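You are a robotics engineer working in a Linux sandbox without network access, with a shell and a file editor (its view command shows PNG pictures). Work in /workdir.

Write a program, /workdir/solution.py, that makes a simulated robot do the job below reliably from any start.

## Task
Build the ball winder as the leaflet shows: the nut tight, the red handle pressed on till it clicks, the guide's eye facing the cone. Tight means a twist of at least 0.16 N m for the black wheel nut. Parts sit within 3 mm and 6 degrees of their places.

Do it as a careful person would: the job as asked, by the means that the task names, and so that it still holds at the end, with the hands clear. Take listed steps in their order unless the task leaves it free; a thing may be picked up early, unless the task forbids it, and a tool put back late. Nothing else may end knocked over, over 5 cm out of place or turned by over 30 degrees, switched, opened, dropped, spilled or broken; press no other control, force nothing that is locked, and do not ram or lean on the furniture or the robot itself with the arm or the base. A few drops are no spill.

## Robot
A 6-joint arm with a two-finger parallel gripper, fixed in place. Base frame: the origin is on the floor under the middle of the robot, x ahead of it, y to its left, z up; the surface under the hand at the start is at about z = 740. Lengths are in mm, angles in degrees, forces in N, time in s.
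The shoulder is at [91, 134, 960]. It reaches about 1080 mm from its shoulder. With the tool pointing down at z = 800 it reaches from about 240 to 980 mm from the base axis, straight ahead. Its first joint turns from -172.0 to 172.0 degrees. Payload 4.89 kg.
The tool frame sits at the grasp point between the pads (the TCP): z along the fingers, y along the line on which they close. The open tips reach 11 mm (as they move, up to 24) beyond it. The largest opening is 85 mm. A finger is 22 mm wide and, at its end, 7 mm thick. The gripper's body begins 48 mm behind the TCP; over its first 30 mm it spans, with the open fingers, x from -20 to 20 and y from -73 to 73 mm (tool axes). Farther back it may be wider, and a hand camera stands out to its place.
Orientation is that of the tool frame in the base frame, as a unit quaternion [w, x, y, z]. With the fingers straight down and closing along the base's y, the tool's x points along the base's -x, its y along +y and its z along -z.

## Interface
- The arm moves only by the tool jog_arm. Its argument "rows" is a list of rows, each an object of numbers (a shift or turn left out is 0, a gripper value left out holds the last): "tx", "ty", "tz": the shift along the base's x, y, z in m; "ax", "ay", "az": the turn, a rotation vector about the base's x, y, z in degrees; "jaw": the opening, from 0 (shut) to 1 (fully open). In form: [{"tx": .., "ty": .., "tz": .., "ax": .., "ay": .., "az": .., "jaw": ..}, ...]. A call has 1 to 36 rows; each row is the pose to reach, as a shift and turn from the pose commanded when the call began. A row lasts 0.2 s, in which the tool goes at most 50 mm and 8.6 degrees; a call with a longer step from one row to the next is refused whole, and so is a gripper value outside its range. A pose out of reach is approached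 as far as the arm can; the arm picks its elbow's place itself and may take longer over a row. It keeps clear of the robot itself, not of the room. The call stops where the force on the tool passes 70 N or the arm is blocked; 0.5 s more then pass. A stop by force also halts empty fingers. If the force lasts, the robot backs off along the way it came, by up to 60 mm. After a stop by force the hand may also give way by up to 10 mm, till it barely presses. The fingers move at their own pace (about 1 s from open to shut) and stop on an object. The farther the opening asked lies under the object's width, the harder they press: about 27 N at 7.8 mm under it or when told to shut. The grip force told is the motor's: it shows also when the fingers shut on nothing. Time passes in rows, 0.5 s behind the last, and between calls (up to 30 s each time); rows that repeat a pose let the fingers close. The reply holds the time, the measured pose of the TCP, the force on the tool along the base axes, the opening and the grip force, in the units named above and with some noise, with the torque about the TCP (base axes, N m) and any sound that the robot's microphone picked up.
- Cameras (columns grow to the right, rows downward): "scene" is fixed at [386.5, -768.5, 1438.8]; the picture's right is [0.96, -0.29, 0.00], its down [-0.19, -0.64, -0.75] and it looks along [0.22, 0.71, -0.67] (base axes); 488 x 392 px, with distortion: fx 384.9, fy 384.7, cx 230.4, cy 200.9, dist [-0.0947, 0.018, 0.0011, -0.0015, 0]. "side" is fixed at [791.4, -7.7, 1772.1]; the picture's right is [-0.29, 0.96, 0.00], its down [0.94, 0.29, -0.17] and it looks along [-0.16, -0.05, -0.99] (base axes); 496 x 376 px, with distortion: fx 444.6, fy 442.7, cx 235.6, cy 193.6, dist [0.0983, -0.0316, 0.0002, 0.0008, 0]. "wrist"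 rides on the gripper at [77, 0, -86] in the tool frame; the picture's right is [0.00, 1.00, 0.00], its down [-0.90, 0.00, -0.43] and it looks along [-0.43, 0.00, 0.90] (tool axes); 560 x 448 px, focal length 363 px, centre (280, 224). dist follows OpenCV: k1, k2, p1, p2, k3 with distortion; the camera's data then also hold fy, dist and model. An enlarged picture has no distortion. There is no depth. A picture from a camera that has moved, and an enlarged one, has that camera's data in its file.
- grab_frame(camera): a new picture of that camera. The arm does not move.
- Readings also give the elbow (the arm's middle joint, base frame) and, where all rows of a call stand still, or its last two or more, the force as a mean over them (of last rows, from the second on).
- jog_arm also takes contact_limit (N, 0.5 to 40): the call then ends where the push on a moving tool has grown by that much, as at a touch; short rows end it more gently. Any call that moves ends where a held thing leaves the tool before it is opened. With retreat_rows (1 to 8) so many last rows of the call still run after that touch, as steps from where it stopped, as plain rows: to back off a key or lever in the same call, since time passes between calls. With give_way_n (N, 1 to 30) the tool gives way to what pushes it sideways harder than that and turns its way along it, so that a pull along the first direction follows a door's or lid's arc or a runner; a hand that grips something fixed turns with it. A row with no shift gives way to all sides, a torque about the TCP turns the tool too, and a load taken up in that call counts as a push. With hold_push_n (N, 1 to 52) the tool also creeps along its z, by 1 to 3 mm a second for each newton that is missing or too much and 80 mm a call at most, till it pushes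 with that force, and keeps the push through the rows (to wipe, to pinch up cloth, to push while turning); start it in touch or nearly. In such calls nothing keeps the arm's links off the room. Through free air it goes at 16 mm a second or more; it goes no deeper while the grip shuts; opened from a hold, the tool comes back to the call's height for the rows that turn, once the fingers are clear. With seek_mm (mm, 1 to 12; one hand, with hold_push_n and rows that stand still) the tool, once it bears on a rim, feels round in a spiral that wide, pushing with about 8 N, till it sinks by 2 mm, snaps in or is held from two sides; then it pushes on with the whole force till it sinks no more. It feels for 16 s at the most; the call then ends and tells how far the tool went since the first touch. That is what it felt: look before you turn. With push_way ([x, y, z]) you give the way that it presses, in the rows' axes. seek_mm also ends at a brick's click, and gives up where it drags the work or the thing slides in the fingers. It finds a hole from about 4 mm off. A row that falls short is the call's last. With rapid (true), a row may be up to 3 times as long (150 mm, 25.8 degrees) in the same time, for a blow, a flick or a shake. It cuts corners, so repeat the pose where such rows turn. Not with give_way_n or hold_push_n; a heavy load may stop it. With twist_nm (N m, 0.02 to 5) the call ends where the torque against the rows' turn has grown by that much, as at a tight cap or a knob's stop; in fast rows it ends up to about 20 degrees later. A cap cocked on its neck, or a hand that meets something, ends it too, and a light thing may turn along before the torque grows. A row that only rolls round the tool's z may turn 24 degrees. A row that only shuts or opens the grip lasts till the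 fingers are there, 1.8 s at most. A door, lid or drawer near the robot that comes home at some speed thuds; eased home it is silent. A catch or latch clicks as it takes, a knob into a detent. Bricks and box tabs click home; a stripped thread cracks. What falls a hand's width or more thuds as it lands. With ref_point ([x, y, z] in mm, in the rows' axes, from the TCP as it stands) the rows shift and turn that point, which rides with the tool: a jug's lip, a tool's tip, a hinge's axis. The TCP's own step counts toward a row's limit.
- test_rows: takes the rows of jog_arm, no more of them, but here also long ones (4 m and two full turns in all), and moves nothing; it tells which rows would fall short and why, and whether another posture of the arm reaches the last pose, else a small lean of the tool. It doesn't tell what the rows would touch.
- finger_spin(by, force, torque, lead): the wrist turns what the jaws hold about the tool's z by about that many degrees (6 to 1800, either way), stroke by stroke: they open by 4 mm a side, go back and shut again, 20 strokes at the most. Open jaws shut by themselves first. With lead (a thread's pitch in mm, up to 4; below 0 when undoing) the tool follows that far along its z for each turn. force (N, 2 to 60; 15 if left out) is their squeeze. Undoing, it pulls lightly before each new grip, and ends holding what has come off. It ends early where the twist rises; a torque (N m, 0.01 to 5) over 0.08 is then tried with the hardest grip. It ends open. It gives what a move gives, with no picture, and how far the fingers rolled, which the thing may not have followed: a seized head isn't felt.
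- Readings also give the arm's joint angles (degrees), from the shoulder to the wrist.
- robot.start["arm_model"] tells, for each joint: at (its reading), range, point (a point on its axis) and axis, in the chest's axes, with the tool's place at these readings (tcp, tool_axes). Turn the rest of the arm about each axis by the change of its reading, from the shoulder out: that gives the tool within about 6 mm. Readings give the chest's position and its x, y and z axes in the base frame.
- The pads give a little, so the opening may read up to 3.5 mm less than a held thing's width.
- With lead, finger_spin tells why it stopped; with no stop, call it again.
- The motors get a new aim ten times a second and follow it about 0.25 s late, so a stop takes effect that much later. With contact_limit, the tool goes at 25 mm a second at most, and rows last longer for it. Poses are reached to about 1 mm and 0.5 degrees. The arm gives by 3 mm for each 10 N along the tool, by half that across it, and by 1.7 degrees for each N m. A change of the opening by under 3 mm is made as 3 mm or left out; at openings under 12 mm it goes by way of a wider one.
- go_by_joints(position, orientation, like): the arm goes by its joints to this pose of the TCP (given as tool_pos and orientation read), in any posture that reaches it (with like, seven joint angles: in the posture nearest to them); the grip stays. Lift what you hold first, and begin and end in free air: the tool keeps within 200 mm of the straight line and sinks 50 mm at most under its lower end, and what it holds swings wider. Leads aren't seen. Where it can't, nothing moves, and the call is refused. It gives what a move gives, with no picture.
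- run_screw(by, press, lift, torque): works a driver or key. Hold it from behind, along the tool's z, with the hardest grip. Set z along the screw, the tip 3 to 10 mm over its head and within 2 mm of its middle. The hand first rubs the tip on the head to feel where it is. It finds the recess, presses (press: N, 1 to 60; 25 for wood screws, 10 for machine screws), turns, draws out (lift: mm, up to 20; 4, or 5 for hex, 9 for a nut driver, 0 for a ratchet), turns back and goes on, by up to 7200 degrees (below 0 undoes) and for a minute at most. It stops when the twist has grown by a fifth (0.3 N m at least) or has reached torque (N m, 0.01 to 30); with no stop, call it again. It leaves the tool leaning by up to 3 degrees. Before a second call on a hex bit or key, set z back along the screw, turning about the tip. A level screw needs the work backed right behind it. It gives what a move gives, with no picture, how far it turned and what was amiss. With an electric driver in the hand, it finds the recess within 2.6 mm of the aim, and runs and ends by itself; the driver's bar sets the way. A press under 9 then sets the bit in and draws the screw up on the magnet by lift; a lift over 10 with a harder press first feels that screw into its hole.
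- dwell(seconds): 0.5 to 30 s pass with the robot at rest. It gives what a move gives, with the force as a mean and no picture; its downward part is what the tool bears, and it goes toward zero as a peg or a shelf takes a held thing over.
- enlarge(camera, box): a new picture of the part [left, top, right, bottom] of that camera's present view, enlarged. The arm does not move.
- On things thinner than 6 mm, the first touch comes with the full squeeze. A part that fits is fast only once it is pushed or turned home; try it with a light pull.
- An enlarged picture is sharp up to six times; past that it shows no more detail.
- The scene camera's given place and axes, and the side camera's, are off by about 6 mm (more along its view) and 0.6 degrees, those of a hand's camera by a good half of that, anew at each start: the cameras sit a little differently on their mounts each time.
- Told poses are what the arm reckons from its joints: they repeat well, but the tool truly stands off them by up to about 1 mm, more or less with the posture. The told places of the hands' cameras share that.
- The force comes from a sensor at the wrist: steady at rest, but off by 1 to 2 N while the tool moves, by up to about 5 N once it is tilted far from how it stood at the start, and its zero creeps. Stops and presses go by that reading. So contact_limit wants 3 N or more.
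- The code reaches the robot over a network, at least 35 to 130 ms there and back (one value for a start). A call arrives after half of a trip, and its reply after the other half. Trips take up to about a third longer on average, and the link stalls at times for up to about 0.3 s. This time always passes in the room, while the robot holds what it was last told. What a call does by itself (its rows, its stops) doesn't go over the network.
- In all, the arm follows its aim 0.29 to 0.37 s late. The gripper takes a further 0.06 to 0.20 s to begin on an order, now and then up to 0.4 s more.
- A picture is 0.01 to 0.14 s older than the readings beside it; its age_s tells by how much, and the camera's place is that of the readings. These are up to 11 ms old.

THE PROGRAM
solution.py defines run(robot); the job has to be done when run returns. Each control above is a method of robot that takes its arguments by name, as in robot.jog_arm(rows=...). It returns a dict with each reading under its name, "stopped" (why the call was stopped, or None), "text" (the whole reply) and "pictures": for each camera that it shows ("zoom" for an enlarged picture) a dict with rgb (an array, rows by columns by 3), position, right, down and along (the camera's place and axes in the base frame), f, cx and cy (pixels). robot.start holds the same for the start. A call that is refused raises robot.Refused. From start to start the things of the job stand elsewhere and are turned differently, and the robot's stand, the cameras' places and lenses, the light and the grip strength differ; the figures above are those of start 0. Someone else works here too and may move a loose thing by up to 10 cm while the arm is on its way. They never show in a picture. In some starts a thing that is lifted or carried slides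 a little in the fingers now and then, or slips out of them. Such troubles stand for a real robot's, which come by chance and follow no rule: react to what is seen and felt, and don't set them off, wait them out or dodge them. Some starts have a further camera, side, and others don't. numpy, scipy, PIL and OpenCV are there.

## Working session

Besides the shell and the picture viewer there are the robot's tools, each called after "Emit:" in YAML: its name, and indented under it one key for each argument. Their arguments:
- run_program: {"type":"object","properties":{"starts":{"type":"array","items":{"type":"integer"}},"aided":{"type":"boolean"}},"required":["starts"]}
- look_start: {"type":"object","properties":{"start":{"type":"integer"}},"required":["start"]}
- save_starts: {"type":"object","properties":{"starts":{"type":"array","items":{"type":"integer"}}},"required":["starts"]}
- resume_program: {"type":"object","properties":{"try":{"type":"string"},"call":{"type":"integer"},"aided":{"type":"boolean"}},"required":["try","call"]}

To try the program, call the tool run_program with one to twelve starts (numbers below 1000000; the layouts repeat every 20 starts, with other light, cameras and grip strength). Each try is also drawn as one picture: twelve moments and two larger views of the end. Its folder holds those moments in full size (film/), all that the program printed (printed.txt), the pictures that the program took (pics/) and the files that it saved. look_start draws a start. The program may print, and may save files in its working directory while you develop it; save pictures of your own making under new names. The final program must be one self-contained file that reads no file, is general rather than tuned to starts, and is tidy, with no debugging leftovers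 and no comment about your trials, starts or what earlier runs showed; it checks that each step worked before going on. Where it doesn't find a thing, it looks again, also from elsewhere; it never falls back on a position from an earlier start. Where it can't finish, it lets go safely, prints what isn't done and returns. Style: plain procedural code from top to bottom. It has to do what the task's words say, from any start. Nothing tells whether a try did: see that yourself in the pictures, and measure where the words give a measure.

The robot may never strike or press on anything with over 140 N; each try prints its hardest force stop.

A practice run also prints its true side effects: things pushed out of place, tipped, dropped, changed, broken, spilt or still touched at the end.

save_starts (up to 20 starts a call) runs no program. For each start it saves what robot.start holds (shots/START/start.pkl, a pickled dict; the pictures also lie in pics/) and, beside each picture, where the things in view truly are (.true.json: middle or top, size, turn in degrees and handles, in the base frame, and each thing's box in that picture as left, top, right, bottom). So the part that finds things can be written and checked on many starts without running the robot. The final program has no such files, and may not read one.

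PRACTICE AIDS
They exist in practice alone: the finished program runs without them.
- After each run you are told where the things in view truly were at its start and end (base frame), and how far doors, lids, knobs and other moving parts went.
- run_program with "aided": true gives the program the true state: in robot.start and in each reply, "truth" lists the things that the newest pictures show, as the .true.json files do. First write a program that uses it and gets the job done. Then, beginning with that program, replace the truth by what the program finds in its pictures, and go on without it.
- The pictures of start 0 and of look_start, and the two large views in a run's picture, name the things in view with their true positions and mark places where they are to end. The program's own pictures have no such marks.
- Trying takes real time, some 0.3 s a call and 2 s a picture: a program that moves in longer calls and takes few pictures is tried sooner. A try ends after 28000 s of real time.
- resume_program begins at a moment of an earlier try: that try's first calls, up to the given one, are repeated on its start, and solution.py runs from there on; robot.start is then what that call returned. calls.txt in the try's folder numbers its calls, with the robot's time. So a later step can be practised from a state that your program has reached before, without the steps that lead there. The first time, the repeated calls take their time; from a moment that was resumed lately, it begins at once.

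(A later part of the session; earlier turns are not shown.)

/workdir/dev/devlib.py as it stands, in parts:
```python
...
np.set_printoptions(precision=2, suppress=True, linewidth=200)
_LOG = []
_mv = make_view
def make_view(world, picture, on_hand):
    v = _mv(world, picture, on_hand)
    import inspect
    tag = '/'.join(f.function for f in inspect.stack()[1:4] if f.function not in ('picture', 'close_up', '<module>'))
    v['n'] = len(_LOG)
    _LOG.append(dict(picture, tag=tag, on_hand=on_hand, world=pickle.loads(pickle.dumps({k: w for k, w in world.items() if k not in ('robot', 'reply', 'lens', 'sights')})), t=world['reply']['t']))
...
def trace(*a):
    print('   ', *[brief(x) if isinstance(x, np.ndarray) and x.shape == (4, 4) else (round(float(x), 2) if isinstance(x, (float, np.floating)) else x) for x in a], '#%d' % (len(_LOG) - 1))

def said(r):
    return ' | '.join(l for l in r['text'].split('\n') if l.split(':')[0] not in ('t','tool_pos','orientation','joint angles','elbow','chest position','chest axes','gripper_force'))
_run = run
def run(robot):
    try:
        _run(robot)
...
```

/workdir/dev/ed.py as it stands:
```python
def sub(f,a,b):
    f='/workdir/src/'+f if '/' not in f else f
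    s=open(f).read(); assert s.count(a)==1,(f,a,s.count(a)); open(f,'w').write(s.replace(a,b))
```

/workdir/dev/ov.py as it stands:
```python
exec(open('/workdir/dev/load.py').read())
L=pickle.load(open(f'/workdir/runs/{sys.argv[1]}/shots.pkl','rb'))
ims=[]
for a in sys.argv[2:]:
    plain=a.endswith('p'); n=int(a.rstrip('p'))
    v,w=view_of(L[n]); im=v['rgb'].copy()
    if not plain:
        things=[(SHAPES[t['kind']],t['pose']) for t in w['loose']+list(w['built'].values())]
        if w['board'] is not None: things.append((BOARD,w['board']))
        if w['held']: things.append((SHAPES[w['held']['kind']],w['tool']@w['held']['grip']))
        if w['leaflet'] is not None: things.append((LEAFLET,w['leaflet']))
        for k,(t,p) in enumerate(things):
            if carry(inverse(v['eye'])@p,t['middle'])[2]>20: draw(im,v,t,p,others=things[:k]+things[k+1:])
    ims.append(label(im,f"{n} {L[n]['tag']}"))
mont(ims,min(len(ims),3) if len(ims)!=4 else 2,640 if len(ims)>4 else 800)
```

Emit:
run_program:
  starts: [0,1,2]

```text
start 0: the program ran to its end; ended at 596 s after 227 calls; force stops 0; side effects: none; picture: runs/014_start0/film.png
truly, at the start (base frame, mm): brass bush middle [578.0, 59.0, 745.0], turned 63.0 degrees; brass bush middle [583.0, -23.0, 745.0], turned -66.0 degrees; drive wheel middle [716.0, -284.0, 758.0], turned -77.0 degrees; slanted spindle head middle [692.0, 194.0, 776.0], turned 133.0 degrees; winding cone middle [774.0, 204.0, 783.0], turned -100.0 degrees; yarn guide middle [565.0, -362.0, 796.0], turned 37.0 degrees; black wheel nut middle [545.0, -132.0, 747.0], turned -123.0 degrees; red crank handle middle [509.0, -428.0, 752.0], turned -106.0 degrees; ball winder leaflet middle [991.0, -3.0, 873.0], turned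 -85.0 degrees
truly, at the end (base frame, mm): brass bush middle [734.0, -31.0, 763.0], turned 63.0 degrees; brass bush middle [734.0, -120.0, 763.0], turned -66.0 degrees; drive wheel middle [734.0, -120.0, 786.0], turned -89.0 degrees; slanted spindle head middle [734.0, -31.0, 804.0], turned -90.0 degrees; winding cone middle [735.0, -16.0, 850.0], turned -101.0 degrees; yarn guide middle [734.0, 52.0, 800.0], turned -90.0 degrees; black wheel nut middle [734.0, -120.0, 806.0], turned -106.0 degrees; red crank handle middle [735.0, -162.0, 808.0], turned -138.0 degrees; ball winder leaflet middle [991.0, -3.0, 873.0], turned -85.0 degrees
 -0.03  0.  ] 0.97 22.0 #72
    in hand tipped [1.27 0.86 0.02] [ 0.82 -1.37  0.01] 0.99 22.0 #72
    down [0.05 0.63 0.96 | yaw -0.1 tilt 0.1>-38] ft_force: [-0.3, 0.5, 2.2] | moment: [-0.08, 0.1, -0.05] | width: 22.0 | joints allow a turn about the tool's z of: [240.0, -110.0] | stopped in row 17: the force on the tool changed by as much as was asked; the commanded pose now lies on the row's line, as far along as the tool got #72
    press 22 -0.13 ft_force: [0.1, 0.0, 3.8] | moment: [-0.07, 0.06, 0.04] | width: 0.0 | joints allow a turn about the tool's z of: [170.0, -170.0] | heard: snap | stopped in row 10: the force on the tool changed by as much as was asked; the commanded pose now lies on the row's line, as far along as the tool got #72
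    misfit handle -0.13 1.71 [-0.42 1.26 -0.13 | yaw 1.7 tilt 0.0>-75] 0.99 #73
    PLAN guide 33 -180 -30 [559.91 -366.74 814.77 | yaw -141.0 tilt 150.0>39] #74
    look again guide [0.43 0.15 0.  ] [567.73 -360.62 740.48 | yaw 40.1 tilt 0.0>47] 0.72 #75
    gripped guide 17.9 27.0 [28.38 -0.53 68.65 | yaw 0.0 tilt 149.8>-180] #75
    in hand still [ 0.2   0.69 -0.32] [ 0.21  0.02 -0.02] 0.81 17.9 #76
    in hand slid [ 0.2   0.3  -0.73] [ 0.08  0.01 -0.03] 0.78 17.9 #76
    in hand tipped [0.14 2.73 1.63] [-0.73 -0.06 -0.04] 0.96 17.9 #76
    down [0.80 -0.23 13.84 | yaw 0.0 tilt 0.0>-55] ft_force: [0.1, 1.3, -0.8] | moment: [0.03, 0.11, -0.04] | width: 17.9 | joints allow a turn about the tool's z of: [80.0, -270.0] | stopped in row 10: the force on the tool changed by as much as was asked; the commanded pose now lies on the row's line, as far along as the tool got #76
    in hand still [-0.11 -0.22 -0.04] [-0.07  0.13 -0.  ] 0.98 17.9 #77
    in hand slid [-0.11 -0.26 -0.09] [-0.08  0.14 -0.  ] 0.97 17.9 #77
    in hand tipped [-0.18 -0.84 -0.94] [0.69 0.28 0.06] 0.99 17.9 #77
    seek [0.40 0.14 1.71 | yaw 0.2 tilt 0.6>-3] ft_force: [-0.3, -0.4, 0.5] | mean force: [-0.57, 1.55, 5.69] | moment: [0.01, -0.01, 0.03] | width: 17.9 | joints allow a turn about the tool's z of: [80.0, -270.0] | the tool went since the first touch: [-0.6, 0.6, -12.8] | stopped in row 1: it sank and bears again, or is held from two sides; the commanded pose is now the measured one #77
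    misfit guide -1.0 0.16 [0.04 0.04 -1.00 | yaw 0.2 tilt 0.0>86] 0.73 #78
    misfit handle -0.05 2.02 [-0.23 1.48 -0.05 | yaw 2.0 tilt 0.0>-68] 1.0 #79
    misfit cone 1.11 0.69 [0.57 -0.37 1.39 | yaw 0.6 tilt 0.2>90] 0.83 #80
The ball winder is built.

start 1: the program ran to its end; ended at 544 s after 186 calls; force stops 0; side effects: none; picture: runs/014_start1/film.png
truly, at the start (base frame, mm): brass bush middle [875.0, 392.0, 745.0], turned -157.0 degrees; brass bush middle [667.0, 80.0, 745.0], turned 178.0 degrees; drive wheel middle [958.0, -354.0, 758.0], turned 90.0 degrees; slanted spindle head middle [869.0, -11.0, 776.0], turned 95.0 degrees; winding cone middle [730.0, 213.0, 783.0], turned -38.0 degrees; yarn guide middle [807.0, -213.0, 796.0], turned 82.0 degrees; black wheel nut middle [623.0, -150.0, 747.0], turned -155.0 degrees; red crank handle middle [571.0, -73.0, 752.0], turned -114.0 degrees
truly, at the end (base frame, mm): brass bush middle [784.0, -70.0, 763.0], turned 173.0 degrees; brass bush middle [784.0, 19.0, 763.0], turned 163.0 degrees; drive wheel middle [784.0, -70.0, 786.0], turned -89.0 degrees; slanted spindle head middle [784.0, 19.0, 804.0], turned -91.0 degrees; winding cone middle [784.0, 34.0, 850.0], turned -36.0 degrees; yarn guide middle [784.0, 102.0, 800.0], turned 90.0 degrees; black wheel nut middle [784.0, -70.0, 806.0], turned -140.0 degrees; red crank handle middle [785.0, -112.0, 808.0], turned -137.0 degrees; ball winder leaflet middle [1043.0, 46.0, 873.0], turned -101.0 degrees
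.0] | stopped in row 20: the force on the tool changed by as much as was asked; the commanded pose now lies on the row's line, as far along as the tool got #50
    misfit cone 0.87 -0.99 [-0.02 0.07 0.92 | yaw -0.9 tilt 0.3>-90] 1.0 #51
    PLAN handle 37 -120 -45 [576.08 -73.85 768.06 | yaw 166.6 tilt 137.0>167] #52
    look again handle [-1.1   0.25 -0.  ] [544.55 -66.37 751.63 | yaw -13.4 tilt 88.0>-13] 1.0 #53
    gripped handle 21.9 23.9 [11.81 -0.25 33.42 | yaw -67.6 tilt 135.3>-180] #53
    in hand still [0.35 0.46 0.24] [0.05 0.02 0.01] 0.97 21.9 #54
    in hand slid [0.42 0.29 0.26] [-0.02 -0.04 -0.  ] 0.97 21.9 #54
    in hand tipped [0.9  0.78 0.24] [ 0.52 -0.72  0.02] 0.99 21.9 #54
    down [0.44 0.05 0.67 | yaw 0.0 tilt 0.2>-85] ft_force: [0.4, 0.4, -0.6] | moment: [0.07, -0.14, -0.01] | width: 21.9 | joints allow a turn about the tool's z of: [230.0, -120.0] | stopped in row 17: the force on the tool changed by as much as was asked; the commanded pose now lies on the row's line, as far along as the tool got #54
    press 22 -0.48 ft_force: [0.6, -0.3, 2.8] | moment: [-0.09, 0.1, 0.03] | width: 0.0 | joints allow a turn about the tool's z of: [170.0, -170.0] | heard: snap | stopped in row 11: the force on the tool changed by as much as was asked; the commanded pose now lies on the row's line, as far along as the tool got #54
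    misfit handle 0.07 0.74 [-0.29 0.55 0.07 | yaw 0.7 tilt 0.0>146] 1.0 #55
    PLAN guide 33 0 -30 [807.38 -203.50 814.89 | yaw 83.6 tilt 150.0>-96] #56
    look again guide [-1.24 -1.43  0.  ] [805.10 -214.37 740.60 | yaw 81.4 tilt 0.0>-103] 0.69 #57
    gripped guide 18.0 23.7 [29.10 -0.46 68.99 | yaw -0.3 tilt 149.9>180] #57
    in hand still [-0.04  0.53 -0.16] [ 0.15  0.1  -0.  ] 0.96 18.0 #58
    in hand slid [-0.04  0.31 -0.41] [ 0.06  0.1  -0.01] 0.97 18.0 #58
    in hand tipped [-0.1   1.76  1.14] [-0.67  0.11 -0.03] 0.96 18.0 #58
    down [-0.83 0.46 -0.15 | yaw 0.2 tilt 0.0>-52] ft_force: [0.8, -1.7, 1.6] | moment: [0.08, 0.05, -0.05] | width: 18.0 | joints allow a turn about the tool's z of: [70.0, -270.0] | stopped in row 14: the force on the tool changed by as much as was asked; the commanded pose now lies on the row's line, as far along as the tool got #58
    misfit guide 0.9 0.12 [0.15 0.22 0.90 | yaw 0.1 tilt 0.0>114] 0.74 #59
    misfit handle 0.09 0.62 [-0.17 0.46 0.09 | yaw 0.6 tilt 0.0>41] 1.0 #60
    misfit cone 0.64 -0.89 [0.22 0.19 0.77 | yaw -0.8 tilt 0.3>-90] 0.92 #61
The ball winder is built.

start 2: the program ran to its end; ended at 596 s after 206 calls; force stops 0; side effects: none; picture: runs/014_start2/film.png
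truly, at the start (base frame, mm): brass bush middle [891.0, 267.0, 745.0], turned 134.0 degrees; brass bush middle [932.0, 194.0, 745.0], turned 111.0 degrees; drive wheel middle [803.0, -230.0, 758.0], turned -11.0 degrees; slanted spindle head middle [698.0, 153.0, 776.0], turned 169.0 degrees; winding cone middle [715.0, 265.0, 783.0], turned 89.0 degrees; yarn guide middle [965.0, -250.0, 796.0], turned -150.0 degrees; black wheel nut middle [653.0, 39.0, 747.0], turned 108.0 degrees; red crank handle middle [609.0, -269.0, 752.0], turned -120.0 degrees
truly, at the end (base frame, mm): brass bush middle [834.0, -20.0, 763.0], turned 105.0 degrees; brass bush middle [834.0, 68.0, 763.0], turned 111.0 degrees; drive wheel middle [834.0, -20.0, 786.0], turned -89.0 degrees; slanted spindle head middle [834.0, 68.0, 804.0], turned -91.0 degrees; winding cone middle [835.0, 84.0, 850.0], turned 71.0 degrees; yarn guide middle [834.0, 152.0, 800.0], turned 89.0 degrees; black wheel nut middle [834.0, -20.0, 806.0], turned 108.0 degrees; red crank handle middle [835.0, -62.0, 808.0], turned -90.0 degrees; ball winder leaflet middle [1114.0, -6.0, 873.0], turned -89.0 degrees
about the tool's z of: [130.0, -210.0] | the tool went since the first touch: [3.0, 0.2, -0.4] #56
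    press 22 -0.63 ft_force: [0.1, -1.1, 3.1] | moment: [0.04, 0.06, 0.01] | width: 0.0 | joints allow a turn about the tool's z of: [170.0, -170.0] | heard: snap | stopped in row 11: the force on the tool changed by as much as was asked; the commanded pose now lies on the row's line, as far along as the tool got #56
    misfit handle 0.24 4.77 [-0.30 3.56 0.24 | yaw 4.8 tilt 0.0>36] 1.0 #57
    PLAN handle 37 0 -15 [825.82 -67.87 816.32 | yaw -145.3 tilt 165.0>35] #57
    look again handle [0.33 0.64 0.  ] [836.96 -59.74 783.33 | yaw -85.3 tilt 0.0>-150] 1.0 #58
    gripped handle 22.1 25.5 [-4.37 0.80 35.72 | yaw -60.6 tilt 165.0>-179] #58
    misfit handle 0.35 2.48 [-0.55 1.84 0.35 | yaw 2.5 tilt 0.0>179] 1.0 #59
    PLAN guide 33 0 -30 [958.03 -252.78 815.37 | yaw -150.9 tilt 150.0>29] #60
    look again guide [-0.2   0.09  0.  ] [966.13 -248.07 741.09 | yaw -148.9 tilt 0.0>-148] 0.69 #61
    gripped guide 18.2 25.0 [28.32 0.00 68.82 | yaw -0.3 tilt 150.0>180] #61
    in hand still [-0.01  0.62 -0.15] [0.19 0.03 0.  ] 0.91 18.2 #62
    in hand slid [-0.01  0.41 -0.41] [ 0.1   0.05 -0.  ] 0.91 18.2 #62
    in hand tipped [-0.05  2.35  1.48] [-0.14  0.   -0.03] 0.92 18.2 #62
    down [-0.46 -0.24 12.06 | yaw 0.2 tilt 0.4>41] ft_force: [3.1, -1.1, 0.7] | moment: [0.09, 0.38, -0.14] | width: 18.2 | joints allow a turn about the tool's z of: [70.0, -270.0] | stopped in row 11: the force on the tool changed by as much as was asked; the commanded pose now lies on the row's line, as far along as the tool got #62
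    in hand still [-0.02  0.15  0.1 ] [ 0.02  0.07 -0.01] 0.89 18.2 #63
    in hand slid [-0.02  0.29  0.39] [ 0.06  0.06 -0.  ] 0.93 18.2 #63
    in hand tipped [-0.06  0.49  0.93] [-1.11  0.09 -0.04] 0.92 18.2 #63
    seek [-0.97 0.94 -1.07 | yaw -0.6 tilt 1.7>107] ft_force: [4.6, -0.8, 0.6] | mean force: [2.02, -1.66, 6.72] | moment: [0.1, 0.3, -0.13] | width: 18.2 | joints allow a turn about the tool's z of: [70.0, -270.0] | the tool went since the first touch: [-3.0, -1.5, -0.9] | stopped in row 1: it sank and bears again, or is held from two sides; the commanded pose is now the measured one #63
    misfit guide -1.1 0.76 [-0.05 0.28 -1.10 | yaw 0.8 tilt 0.0>96] 0.81 #64
    misfit handle 0.01 1.98 [-0.40 1.43 0.01 | yaw 2.0 tilt 0.0>-27] 1.0 #65
    misfit cone 0.86 -1.15 [0.22 -0.24 1.00 | yaw -1.1 tilt 0.4>-91] 0.92 #66
The ball winder is built.
```

```bash
cd /workdir; python3 - <<'E'
exec(open('/workdir/dev/ed.py').read())
f='/workdir/dev/devlib.py'
sub(f,"""else x) for x in a], '#%d' % (len(_LOG) - 1))""","""else x) for x in a], '#%d' % (len(_LOG) - 1), file=_T, flush=True)""")
sub(f,"_LOG = []\n","""_LOG = []
_T = open('trace.txt', 'w')
_print = print
def print(*a, **k):
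    _print(*a, **k)
    if 'file' not in k: _print('>>', *a, file=_T, flush=True)
""")
s=open(f).read(); i=s.index('def said'); j=s.index('_run = run')
s=s[:i]+'''def said(r):
    t = ' | '.join(l for l in r['text'].split('\\n') if l.split(':')[0] not in ('t','tool_pos','orientation','joint angles','elbow','chest position','chest axes','gripper_force','moment','width',"joints allow a turn about the tool's z of"))
    return t.split('; the commanded')[0].replace('the force on the tool changed by as much as was asked', 'touch').replace('stopped in ', '').replace('ft_force', 'F')
'''+s[j:]
open(f,'w').write(s)
E
cat > dev/last.sh <<'E'
#!/bin/bash
# last.sh START [grep pattern] [run]
cd /workdir; n=${3:-$(ls runs | tail -1 | cut -d_ -f1)}; for d in runs/${n}_start${1:-*}; do echo "== $d"; f=$d/trace.txt; [ -f $f ] || f=$d/printed.txt; sed -e 's/ | joints allow a turn about the tool.s z of: \[[^]]*\]//' -e 's/; the commanded pose[^#]*/ /' -e 's/ | moment: \[[^]]*\]//' -e 's/the force on the tool changed by as much as was asked/touch/' -e 's/  */ /g' $f | grep -E "${2:-.}" | cut -c1-260; done
E
dev/last.sh '*' 'SLIP|Trying|gone|down|seek|spin \[|twist|stopped \[|misfit|set down'
```

```text
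== runs/014_start0
 gone bush 0.54 [7.46 4.24 0. ] #25
 SLIP bush [673.58 5.82 795.28 | yaw -0.5 tilt 0.1>-8] ft_force: [0.3, 0.4, 0.7] | width: 0.0 | stopped in row 9: the held thing left the tool #27
Trying again: the bush has slipped out of the fingers.
 gone bush 0.38 [-0.86 -8.49 0. ] #28
 gone bush 0.12 [9.93 2.45 0. ] #31
 down [-0.23 0.09 -0.26 | yaw -0.2 tilt 0.0>-28] ft_force: [0.2, -0.5, 0.7] | width: 27.6 | stopped in row 21: touch #36
 misfit spindle's bush -0.54 -0.0 [0.33 0.01 -0.54 | yaw -0.0 tilt 0.0>8] 0.98 #37
 gone guide 0.37 [ -8.16 -20.28 0. ] #38
 gone bush 0.07 [8.01 2.27 0. ] #38
 gone bush 0.34 [ 1.55 24.63 0. ] #43
 down [0.22 0.37 -0.25 | yaw -0.2 tilt 0.0>-15] ft_force: [0.1, 0.1, 0.6] | width: 27.9 | stopped in row 21: touch #47
 misfit wheel's bush -0.54 -0.0 [0.60 -0.21 -0.54 | yaw -0.0 tilt 0.0>-11] 0.98 #48
 down [-0.22 0.38 -0.47 | yaw -0.0 tilt 0.2>-76] ft_force: [0.1, 0.4, -1.0] | width: 34.1 | stopped in row 24: touch #51
 misfit wheel -0.62 0.64 [0.88 0.38 -0.62 | yaw 0.6 tilt 0.0>-125] 0.91 #52
 down [0.05 0.15 5.67 | yaw 0.1 tilt 0.1>145] ft_force: [0.6, 0.1, 0.9] | width: 27.6 | stopped in row 12: touch #55
 spin [735.73 -119.62 831.59 | yaw 164.3 tilt 179.1>-138] ft_force: [0.3, 0.4, 0.3] | mean force: [0.39, 0.62, 0.23] | width: 41.6 | fingers rolled: 900.0 | strokes: 7 #55
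 spin [735.93 -119.52 828.29 | yaw 158.5 tilt 179.1>-108] ft_force: [0.9, -0.2, 0.6] | mean force: [0.87, -0.15, 0.79] | width: 42.0 | fingers rolled: 900.0 | strokes: 7 #55
 spin [735.73 -119.62 827.59 | yaw 151.8 tilt 179.7>-104] ft_force: [0.3, 0.0, -0.3] | mean force: [0.25, 0.1, -0.18] | width: 41.6 | fingers rolled: 359.0 | strokes: 5 | stopped: the twist at the wrist rose to the torque asked for #55
 twist [-0.02 -0.11 -6.81] 0.0 ft_force: [0.7, -0.5, 0.7] | width: 27.6 | stopped in row 12: the torque grew by the amount asked #55
 misfit nut -0.12 0.0 [0.16 0.15 -0.12 | yaw 0.0 tilt 0.0>26] 0.87 #56
 down [-0.30 0.01 -0.22 | yaw -0.0 tilt 0.3>-80] ft_force: [0.9, -0.4, 1.4] | width: 36.0 | stopped in row 17: touch #59
 misfit spindle -0.16 0.19 [-0.12 0.14 -0.16 | yaw 0.2 tilt 0.0>70] 0.86 #60
 down [0.41 -0.59 0.02 | yaw 0.2 tilt 0.4>102] ft_force: [1.7, 0.5, 0.2] | width: 35.2 | stopped in row 20: touch #63
 misfit cone 0.93 0.66 [0.32 -0.33 1.10 | yaw 0.6 tilt 0.2>90] 0.99 #64
 set down [0.36 0.21 -0.30 | yaw 0.1 tilt 0.2>9] ft_force: [0.2, -0.3, 1.4] | width: 21.6 | stopped in row 11: touch #68
 down [0.05 0.63 0.96 | yaw -0.1 tilt 0.1>-38] ft_force: [-0.3, 0.5, 2.2] | width: 22.0 | stopped in row 17: touch #72
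 misfit handle -0.13 1.71 [-0.42 1.26 -0.13 | yaw 1.7 tilt 0.0>-75] 0.99 #73
 down [0.80 -0.23 13.84 | yaw 0.0 tilt 0.0>-55] ft_force: [0.1, 1.3, -0.8] | width: 17.9 | stopped in row 10: touch #76
 seek [0.40 0.14 1.71 | yaw 0.2 tilt 0.6>-3] ft_force: [-0.3, -0.4, 0.5] | mean force: [-0.57, 1.55, 5.69] | width: 17.9 | the tool went since the first touch: [-0.6, 0.6, -12.8] | stopped in row 1: it sank and bears again, or is held from two sides #77
 misfit guide -1.0 0.16 [0.04 0.04 -1.00 | yaw 0.2 tilt 0.0>86] 0.73 #78
 misfit handle -0.05 2.02 [-0.23 1.48 -0.05 | yaw 2.0 tilt 0.0>-68] 1.0 #79
 misfit cone 1.11 0.69 [0.57 -0.37 1.39 | yaw 0.6 tilt 0.2>90] 0.83 #80
== runs/014_start1
 down [0.28 0.12 -0.29 | yaw -0.2 tilt 0.1>-127] ft_force: [-0.1, 0.2, 0.6] | width: 27.9 | stopped in row 21: touch #30
 misfit spindle's bush -0.52 0.0 [0.05 -0.26 -0.52 | yaw 0.0 tilt 0.0>-51] 0.99 #31
 down [0.40 -0.35 0.06 | yaw -0.0 tilt 0.1>90] ft_force: [0.0, 0.1, 0.7] | width: 27.6 | stopped in row 21: touch #34
 misfit wheel's bush -0.54 0.0 [0.32 -0.21 -0.54 | yaw 0.0 tilt 0.0>-25] 0.99 #35
 down [-0.01 0.60 -0.16 | yaw 0.1 tilt 0.2>-154] ft_force: [-0.2, 0.9, -0.8] | width: 33.9 | stopped in row 24: touch #38
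 misfit wheel -0.56 -0.43 [-0.45 0.16 -0.56 | yaw -0.4 tilt 0.0>71] 0.9 #39
 down [0.02 0.07 5.82 | yaw -0.3 tilt 0.1>-148] ft_force: [0.3, -0.1, 0.6] | width: 27.6 | stopped in row 12: touch #42
 spin [783.14 -69.96 831.53 | yaw 165.5 tilt 179.0>103] ft_force: [0.1, 0.4, -0.3] | mean force: [0.27, 0.32, -0.21] | width: 41.7 | fingers rolled: 900.0 | strokes: 7 #42
 spin [782.94 -69.06 828.63 | yaw 163.7 tilt 178.6>-140] ft_force: [0.2, 0.4, -0.8] | mean force: [0.04, 0.18, -0.65] | width: 41.7 | fingers rolled: 900.0 | strokes: 7 #42
 spin [783.24 -69.56 826.93 | yaw 161.7 tilt 179.3>0] ft_force: [0.1, 0.2, -0.3] | mean force: [0.22, 0.18, -0.32] | width: 41.7 | fingers rolled: 351.0 | strokes: 5 | stopped: the twist at the wrist rose to the torque asked for #42
 twist [ 0. -0. -1.62] 0.0 ft_force: [0.0, 0.3, -0.2] | width: 27.6 | stopped in row 5: the torque grew by the amount asked #42
 misfit nut -0.23 -0.0 [-0.08 -0.02 -0.23 | yaw -0.0 tilt 0.0>-150] 0.86 #43
 down [-0.15 0.35 -0.27 | yaw 0.2 tilt 0.4>-3] ft_force: [0.0, -0.1, 0.3] | width: 36.0 | stopped in row 17: touch #46
 misfit spindle -0.31 0.71 [-0.11 0.06 -0.31 | yaw 0.7 tilt 0.0>-101] 0.71 #47
 down [-0.18 -0.33 -0.25 | yaw -0.2 tilt 0.2>116] ft_force: [0.0, 0.2, 1.7] | width: 35.1 | stopped in row 20: touch #50
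 misfit cone 0.87 -0.99 [-0.02 0.07 0.92 | yaw -0.9 tilt 0.3>-90] 1.0 #51
 down [0.44 0.05 0.67 | yaw 0.0 tilt 0.2>-85] ft_force: [0.4, 0.4, -0.6] | width: 21.9 | stopped in row 17: touch #54
 misfit handle 0.07 0.74 [-0.29 0.55 0.07 | yaw 0.7 tilt 0.0>146] 1.0 #55
 down [-0.83 0.46 -0.15 | yaw 0.2 tilt 0.0>-52] ft_force: [0.8, -1.7, 1.6] | width: 18.0 | stopped in row 14: touch #58
 misfit guide 0.9 0.12 [0.15 0.22 0.90 | yaw 0.1 tilt 0.0>114] 0.74 #59
 misfit handle 0.09 0.62 [-0.17 0.46 0.09 | yaw 0.6 tilt 0.0>41] 1.0 #60
 misfit cone 0.64 -0.89 [0.22 0.19 0.77 | yaw -0.8 tilt 0.3>-90] 0.92 #61
== runs/014_start2
 down [-0.20 -0.72 -0.43 | yaw 0.1 tilt 0.2>68] ft_force: [0.0, -0.1, -0.2] | width: 28.1 | stopped in row 21: touch #29
 misfit spindle's bush -0.72 0.0 [0.18 -0.54 -0.72 | yaw 0.0 tilt 0.0>-71] 0.99 #30
 down [0.38 -0.18 0.01 | yaw 0.2 tilt 0.1>64] ft_force: [0.3, 0.4, 0.2] | width: 27.7 | stopped in row 21: touch #33
 misfit wheel's bush -0.05 -0.0 [0.55 -0.03 -0.05 | yaw -0.0 tilt 0.0>-16] 0.99 #34
 down [0.17 -0.17 -0.46 | yaw -0.0 tilt 0.1>105] ft_force: [-0.3, 0.0, 0.1] | width: 34.0 | stopped in row 24: touch #37
 misfit wheel -0.59 -0.2 [0.97 0.34 -0.59 | yaw -0.2 tilt 0.0>-77] 0.87 #38
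 down [0.36 -0.22 5.71 | yaw 0.2 tilt 0.4>-171] ft_force: [0.2, -0.1, 0.3] | width: 27.7 | stopped in row 13: touch #41
 spin [833.06 -18.39 832.08 | yaw 165.2 tilt 179.3>-136] ft_force: [0.2, -0.2, -0.3] | mean force: [0.35, 0.1, -0.25] | width: 41.6 | fingers rolled: 900.0 | strokes: 7 #41
 spin [833.06 -18.49 829.58 | yaw 168.3 tilt 178.9>-154] ft_force: [0.5, -0.3, -0.3] | mean force: [0.68, -0.15, -0.29] | width: 41.6 | fingers rolled: 900.0 | strokes: 7 #41
 spin [833.46 -18.69 828.08 | yaw 167.5 tilt 179.7>-33] ft_force: [0.3, -0.3, -0.4] | mean force: [0.16, -0.2, -0.33] | width: 41.6 | fingers rolled: 353.0 | strokes: 5 | stopped: the twist at the wrist rose to the torque asked for #41
 twist [-0. -0. -0.92] 0.0 ft_force: [0.0, -0.3, -0.5] | width: 27.7 | stopped in row 4: the torque grew by the amount asked #41
 misfit nut 0.03 -0.0 [-0.13 -0.02 0.03 | yaw -0.0 tilt 0.0>-160] 0.87 #42
 down [-0.24 -0.22 0.19 | yaw 0.1 tilt 0.2>8] ft_force: [0.1, -0.6, 0.1] | width: 36.0 | stopped in row 17: touch #45
 misfit spindle -0.2 0.56 [-0.08 -0.17 -0.20 | yaw 0.6 tilt 0.0>-62] 0.81 #46
 down [0.06 -0.56 0.15 | yaw -0.3 tilt 0.1>19] ft_force: [1.9, 0.8, 0.5] | width: 35.6 | stopped in row 20: touch #49
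 misfit cone 0.81 2.7 [0.12 -0.49 0.91 | yaw 2.5 tilt 0.9>91] 0.9 #50
 misfit cone 0.83 -0.89 [-0.03 -0.49 0.87 | yaw -0.8 tilt 0.3>-90] 0.99 #52
 down [0.81 -0.02 19.03 | yaw -0.2 tilt 0.2>85] ft_force: [-2.1, -0.2, -0.1] | width: 22.4 | stopped in row 11: touch #55
 seek [0.43 2.76 0.30 | yaw 1.5 tilt 0.7>10] ft_force: [-1.8, -1.7, 7.1] | mean force: [-2.01, -1.87, 7.16] | width: 22.4 | the tool went since the first touch: [3.0, 0.2, -0.4] #56
 misfit handle 0.24 4.77 [-0.30 3.56 0.24 | yaw 4.8 tilt 0.0>36] 1.0 #57
 misfit handle 0.35 2.48 [-0.55 1.84 0.35 | yaw 2.5 tilt 0.0>179] 1.0 #59
 down [-0.46 -0.24 12.06 | yaw 0.2 tilt 0.4>41] ft_force: [3.1, -1.1, 0.7] | width: 18.2 | stopped in row 11: touch #62
 seek [-0.97 0.94 -1.07 | yaw -0.6 tilt 1.7>107] ft_force: [4.6, -0.8, 0.6] | mean force: [2.02, -1.66, 6.72] | width: 18.2 | the tool went since the first touch: [-3.0, -1.5, -0.9] | stopped in row 1: it sank and bears again, or is held from two sides #63
 misfit guide -1.1 0.76 [-0.05 0.28 -1.10 | yaw 0.8 tilt 0.0>96] 0.81 #64
 misfit handle 0.01 1.98 [-0.40 1.43 0.01 | yaw 2.0 tilt 0.0>-27] 1.0 #65
 misfit cone 0.86 -1.15 [0.22 -0.24 1.00 | yaw -1.1 tilt 0.4>-91] 0.92 #66
```

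View /workdir/runs/014_start2/film.png

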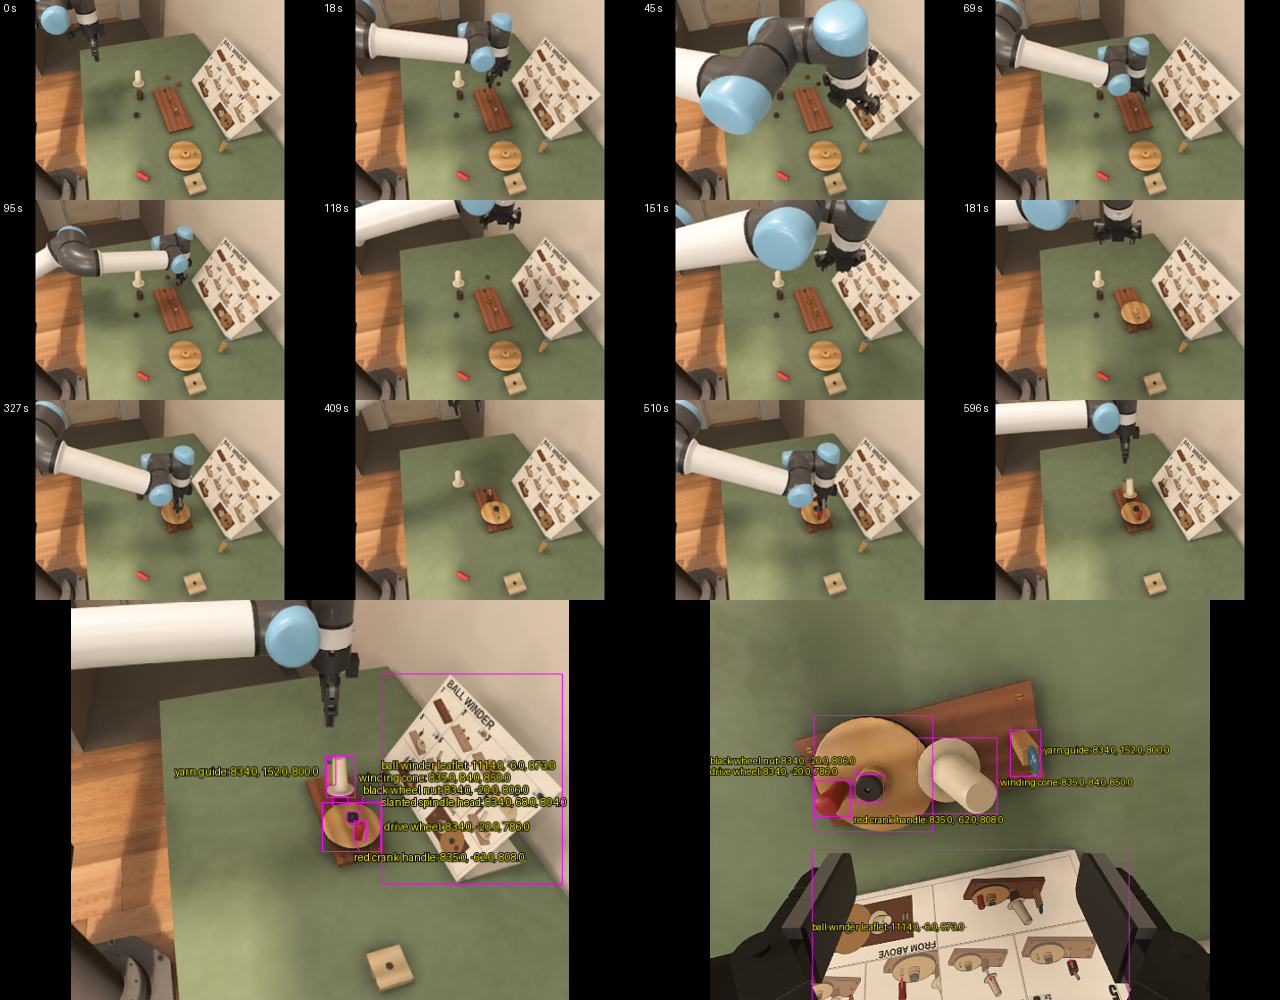

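```bash
cd /workdir; dev/last.sh 0 | sed -n 12,58p; python3 dev/ov.py 014_start0 25 28 31 38 43 76
```

```text
 board height 758.48 #20
 calibration [ 1.41 -2.87 4.99 0.15 0.04 0.12 -0.2 0.2 0.08] 0.95 8 #24
 gone bush 0.54 [7.46 4.24 0. ] #25
 examined bush 0.56 0.67 [585.18 -22.37 740.48 | yaw 0.0 tilt 0.0>177] #26
 PLAN bush 43 0 0 [580.32 60.40 765.98 | yaw 165.0 tilt 180.0>-13] #26
 look again bush [-0.82 -0.45 -0. ] [579.49 59.95 740.48 | yaw -0.0 tilt 0.0>-26] 0.99 #27
 gripped bush 27.6 27.1 [-0.21 0.24 25.41 | yaw 164.9 tilt 179.9>-8] #27
 SLIP bush [673.58 5.82 795.28 | yaw -0.5 tilt 0.1>-8] ft_force: [0.3, 0.4, 0.7] | width: 0.0 | stopped in row 9: the held thing left the tool #27
Trying again: the bush has slipped out of the fingers.
 ft_force: [0.3, 0.4, 0.7] | width: 0.0 | stopped in row 9: the held thing left the tool #27
 gone bush 0.38 [-0.86 -8.49 0. ] #28
 examined bush 0.45 0.0 None #29
 examined bush 0.45 0.66 [584.91 -22.20 740.48 | yaw -0.0 tilt 0.0>-152] #30
 gone bush 0.12 [9.93 2.45 0. ] #31
 examined bush 0.63 0.84 [624.98 34.96 740.48 | yaw 0.0 tilt 0.0>-103] #32
 examined bush 0.62 0.92 [585.28 -21.82 740.48 | yaw 0.0 tilt 0.0>176] #34
 PLAN bush 43 0 0 [624.98 34.96 765.98 | yaw 165.0 tilt 180.0>77] #34
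 look again bush [-0.7 -0.31 -0. ] [624.28 34.65 740.48 | yaw -0.0 tilt 0.0>-26] 0.99 #35
 gripped bush 27.6 26.6 [0.31 0.18 25.39 | yaw 165.1 tilt 179.9>83] #35
 in hand still [-0.05 0.03 -0.29] [0.01 0.03 0. ] 1.0 27.6 #36
 in hand slid [ 0.09 -0.01 -0.48] [ 0.01 -0. 0. ] 1.0 27.6 #36
 in hand tipped [ 0.32 -0.07 -0.75] [-0.04 -0.32 -0. ] 1.0 27.6 #36
 down [-0.23 0.09 -0.26 | yaw -0.2 tilt 0.0>-28] ft_force: [0.2, -0.5, 0.7] | width: 27.6 | stopped in row 21: touch #36
 misfit spindle's bush -0.54 -0.0 [0.33 0.01 -0.54 | yaw -0.0 tilt 0.0>8] 0.98 #37
 gone guide 0.37 [ -8.16 -20.28 0. ] #38
 gone bush 0.07 [8.01 2.27 0. ] #38
 examined bush 0.45 0.49 [570.85 -388.20 754.48 | yaw -14.2 tilt 90.0>165] #39
 gone bush 0.34 [ 1.55 24.63 0. ] #43
 examined guide 0.38 0.53 [567.30 -360.77 740.48 | yaw 39.0 tilt 0.0>15] #44
 examined bush 0.86 0.95 [585.94 -22.34 740.48 | yaw -0.0 tilt 0.0>113] #45
 PLAN bush 43 0 0 [585.94 -22.34 765.98 | yaw 165.0 tilt 180.0>-67] #45
 look again bush [-1.49 -0.4 -0. ] [584.45 -22.74 740.48 | yaw -0.0 tilt 0.0>85] 0.99 #46
 gripped bush 27.9 26.6 [-0.19 0.12 25.08 | yaw 165.3 tilt 179.8>-97] #46
 in hand still [-0.07 0.06 -0.36] [ 0.01 0.04 -0. ] 1.0 27.9 #47
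 in hand slid [ 0.11 0.01 -0.62] [-0. 0. -0.] 1.0 27.9 #47
 in hand tipped [ 0.37 -0.07 -0.93] [-0.11 -0.33 -0.01] 1.0 27.9 #47
 down [0.22 0.37 -0.25 | yaw -0.2 tilt 0.0>-15] ft_force: [0.1, 0.1, 0.6] | width: 27.9 | stopped in row 21: touch #47
 misfit wheel's bush -0.54 -0.0 [0.60 -0.21 -0.54 | yaw -0.0 tilt 0.0>-11] 0.98 #48
 PLAN wheel 49 0 0 [716.71 -283.50 778.96 | yaw 148.2 tilt 180.0>-97] #49
 look again wheel [ 0.74 0.08 -0. ] [717.45 -283.42 740.48 | yaw -76.7 tilt 0.0>46] 0.7 #50
 gripped wheel 34.1 26.5 [0.68 -0.19 38.37 | yaw -134.9 tilt 179.8>74] #50
 in hand still [-0.01 -0.04 -0.73] [0.12 0.01 0. ] 0.89 34.1 #51
 in hand slid [ 0. -0.05 -0.92] [ 0.05 -0.07 0. ] 0.88 34.1 #51
 in hand tipped [-0.02 -0.07 -0.91] [ 0.13 -0.14 0.03] 0.89 34.1 #51
 down [-0.22 0.38 -0.47 | yaw -0.0 tilt 0.2>-76] ft_force: [0.1, 0.4, -1.0] | width: 34.1 | stopped in row 24: touch #51
 misfit wheel -0.62 0.64 [0.88 0.38 -0.62 | yaw 0.6 tilt 0.0>-125] 0.91 #52
 PLAN nut 43 -15 0 [546.78 -130.69 767.98 | yaw 150.0 tilt 180.0>-164] #53
```

View /workdir/pics/m.png

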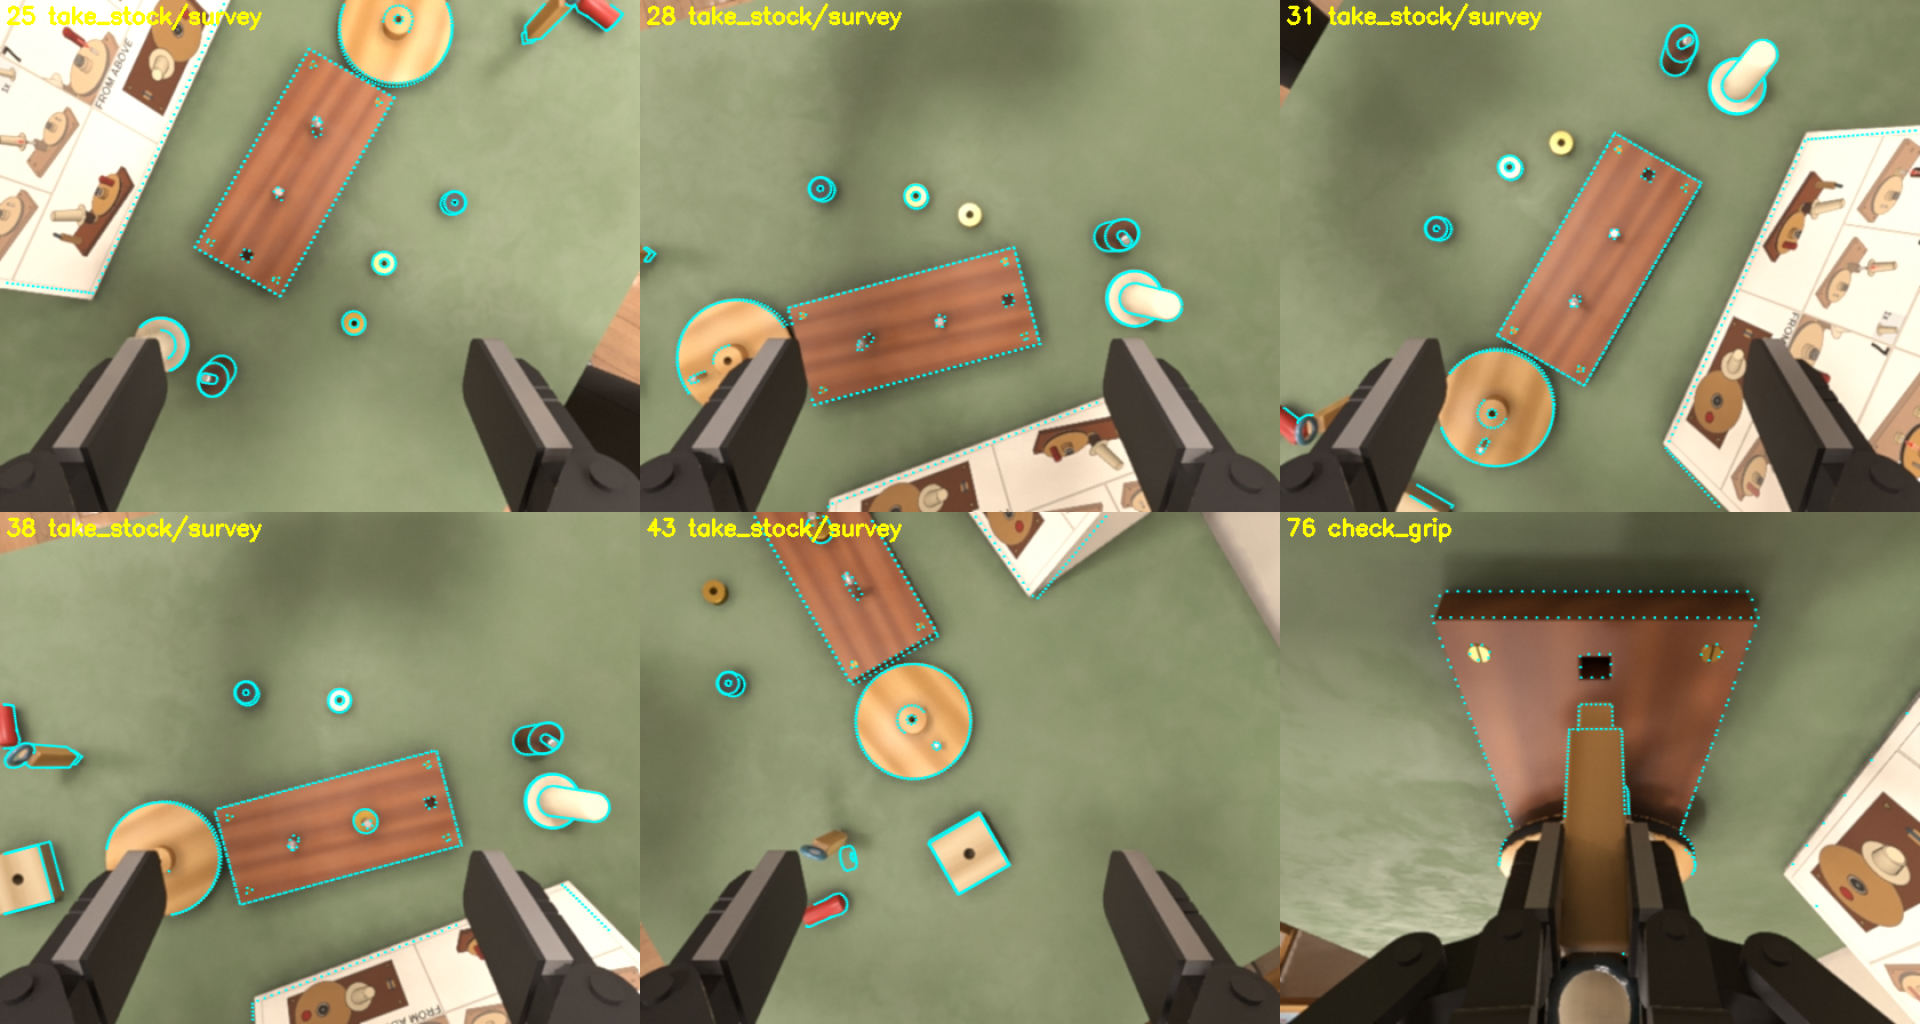

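```bash
cd /workdir; python3 dev/ov.py 014_start0 75 78 77 44
```

```text
(no output)
```

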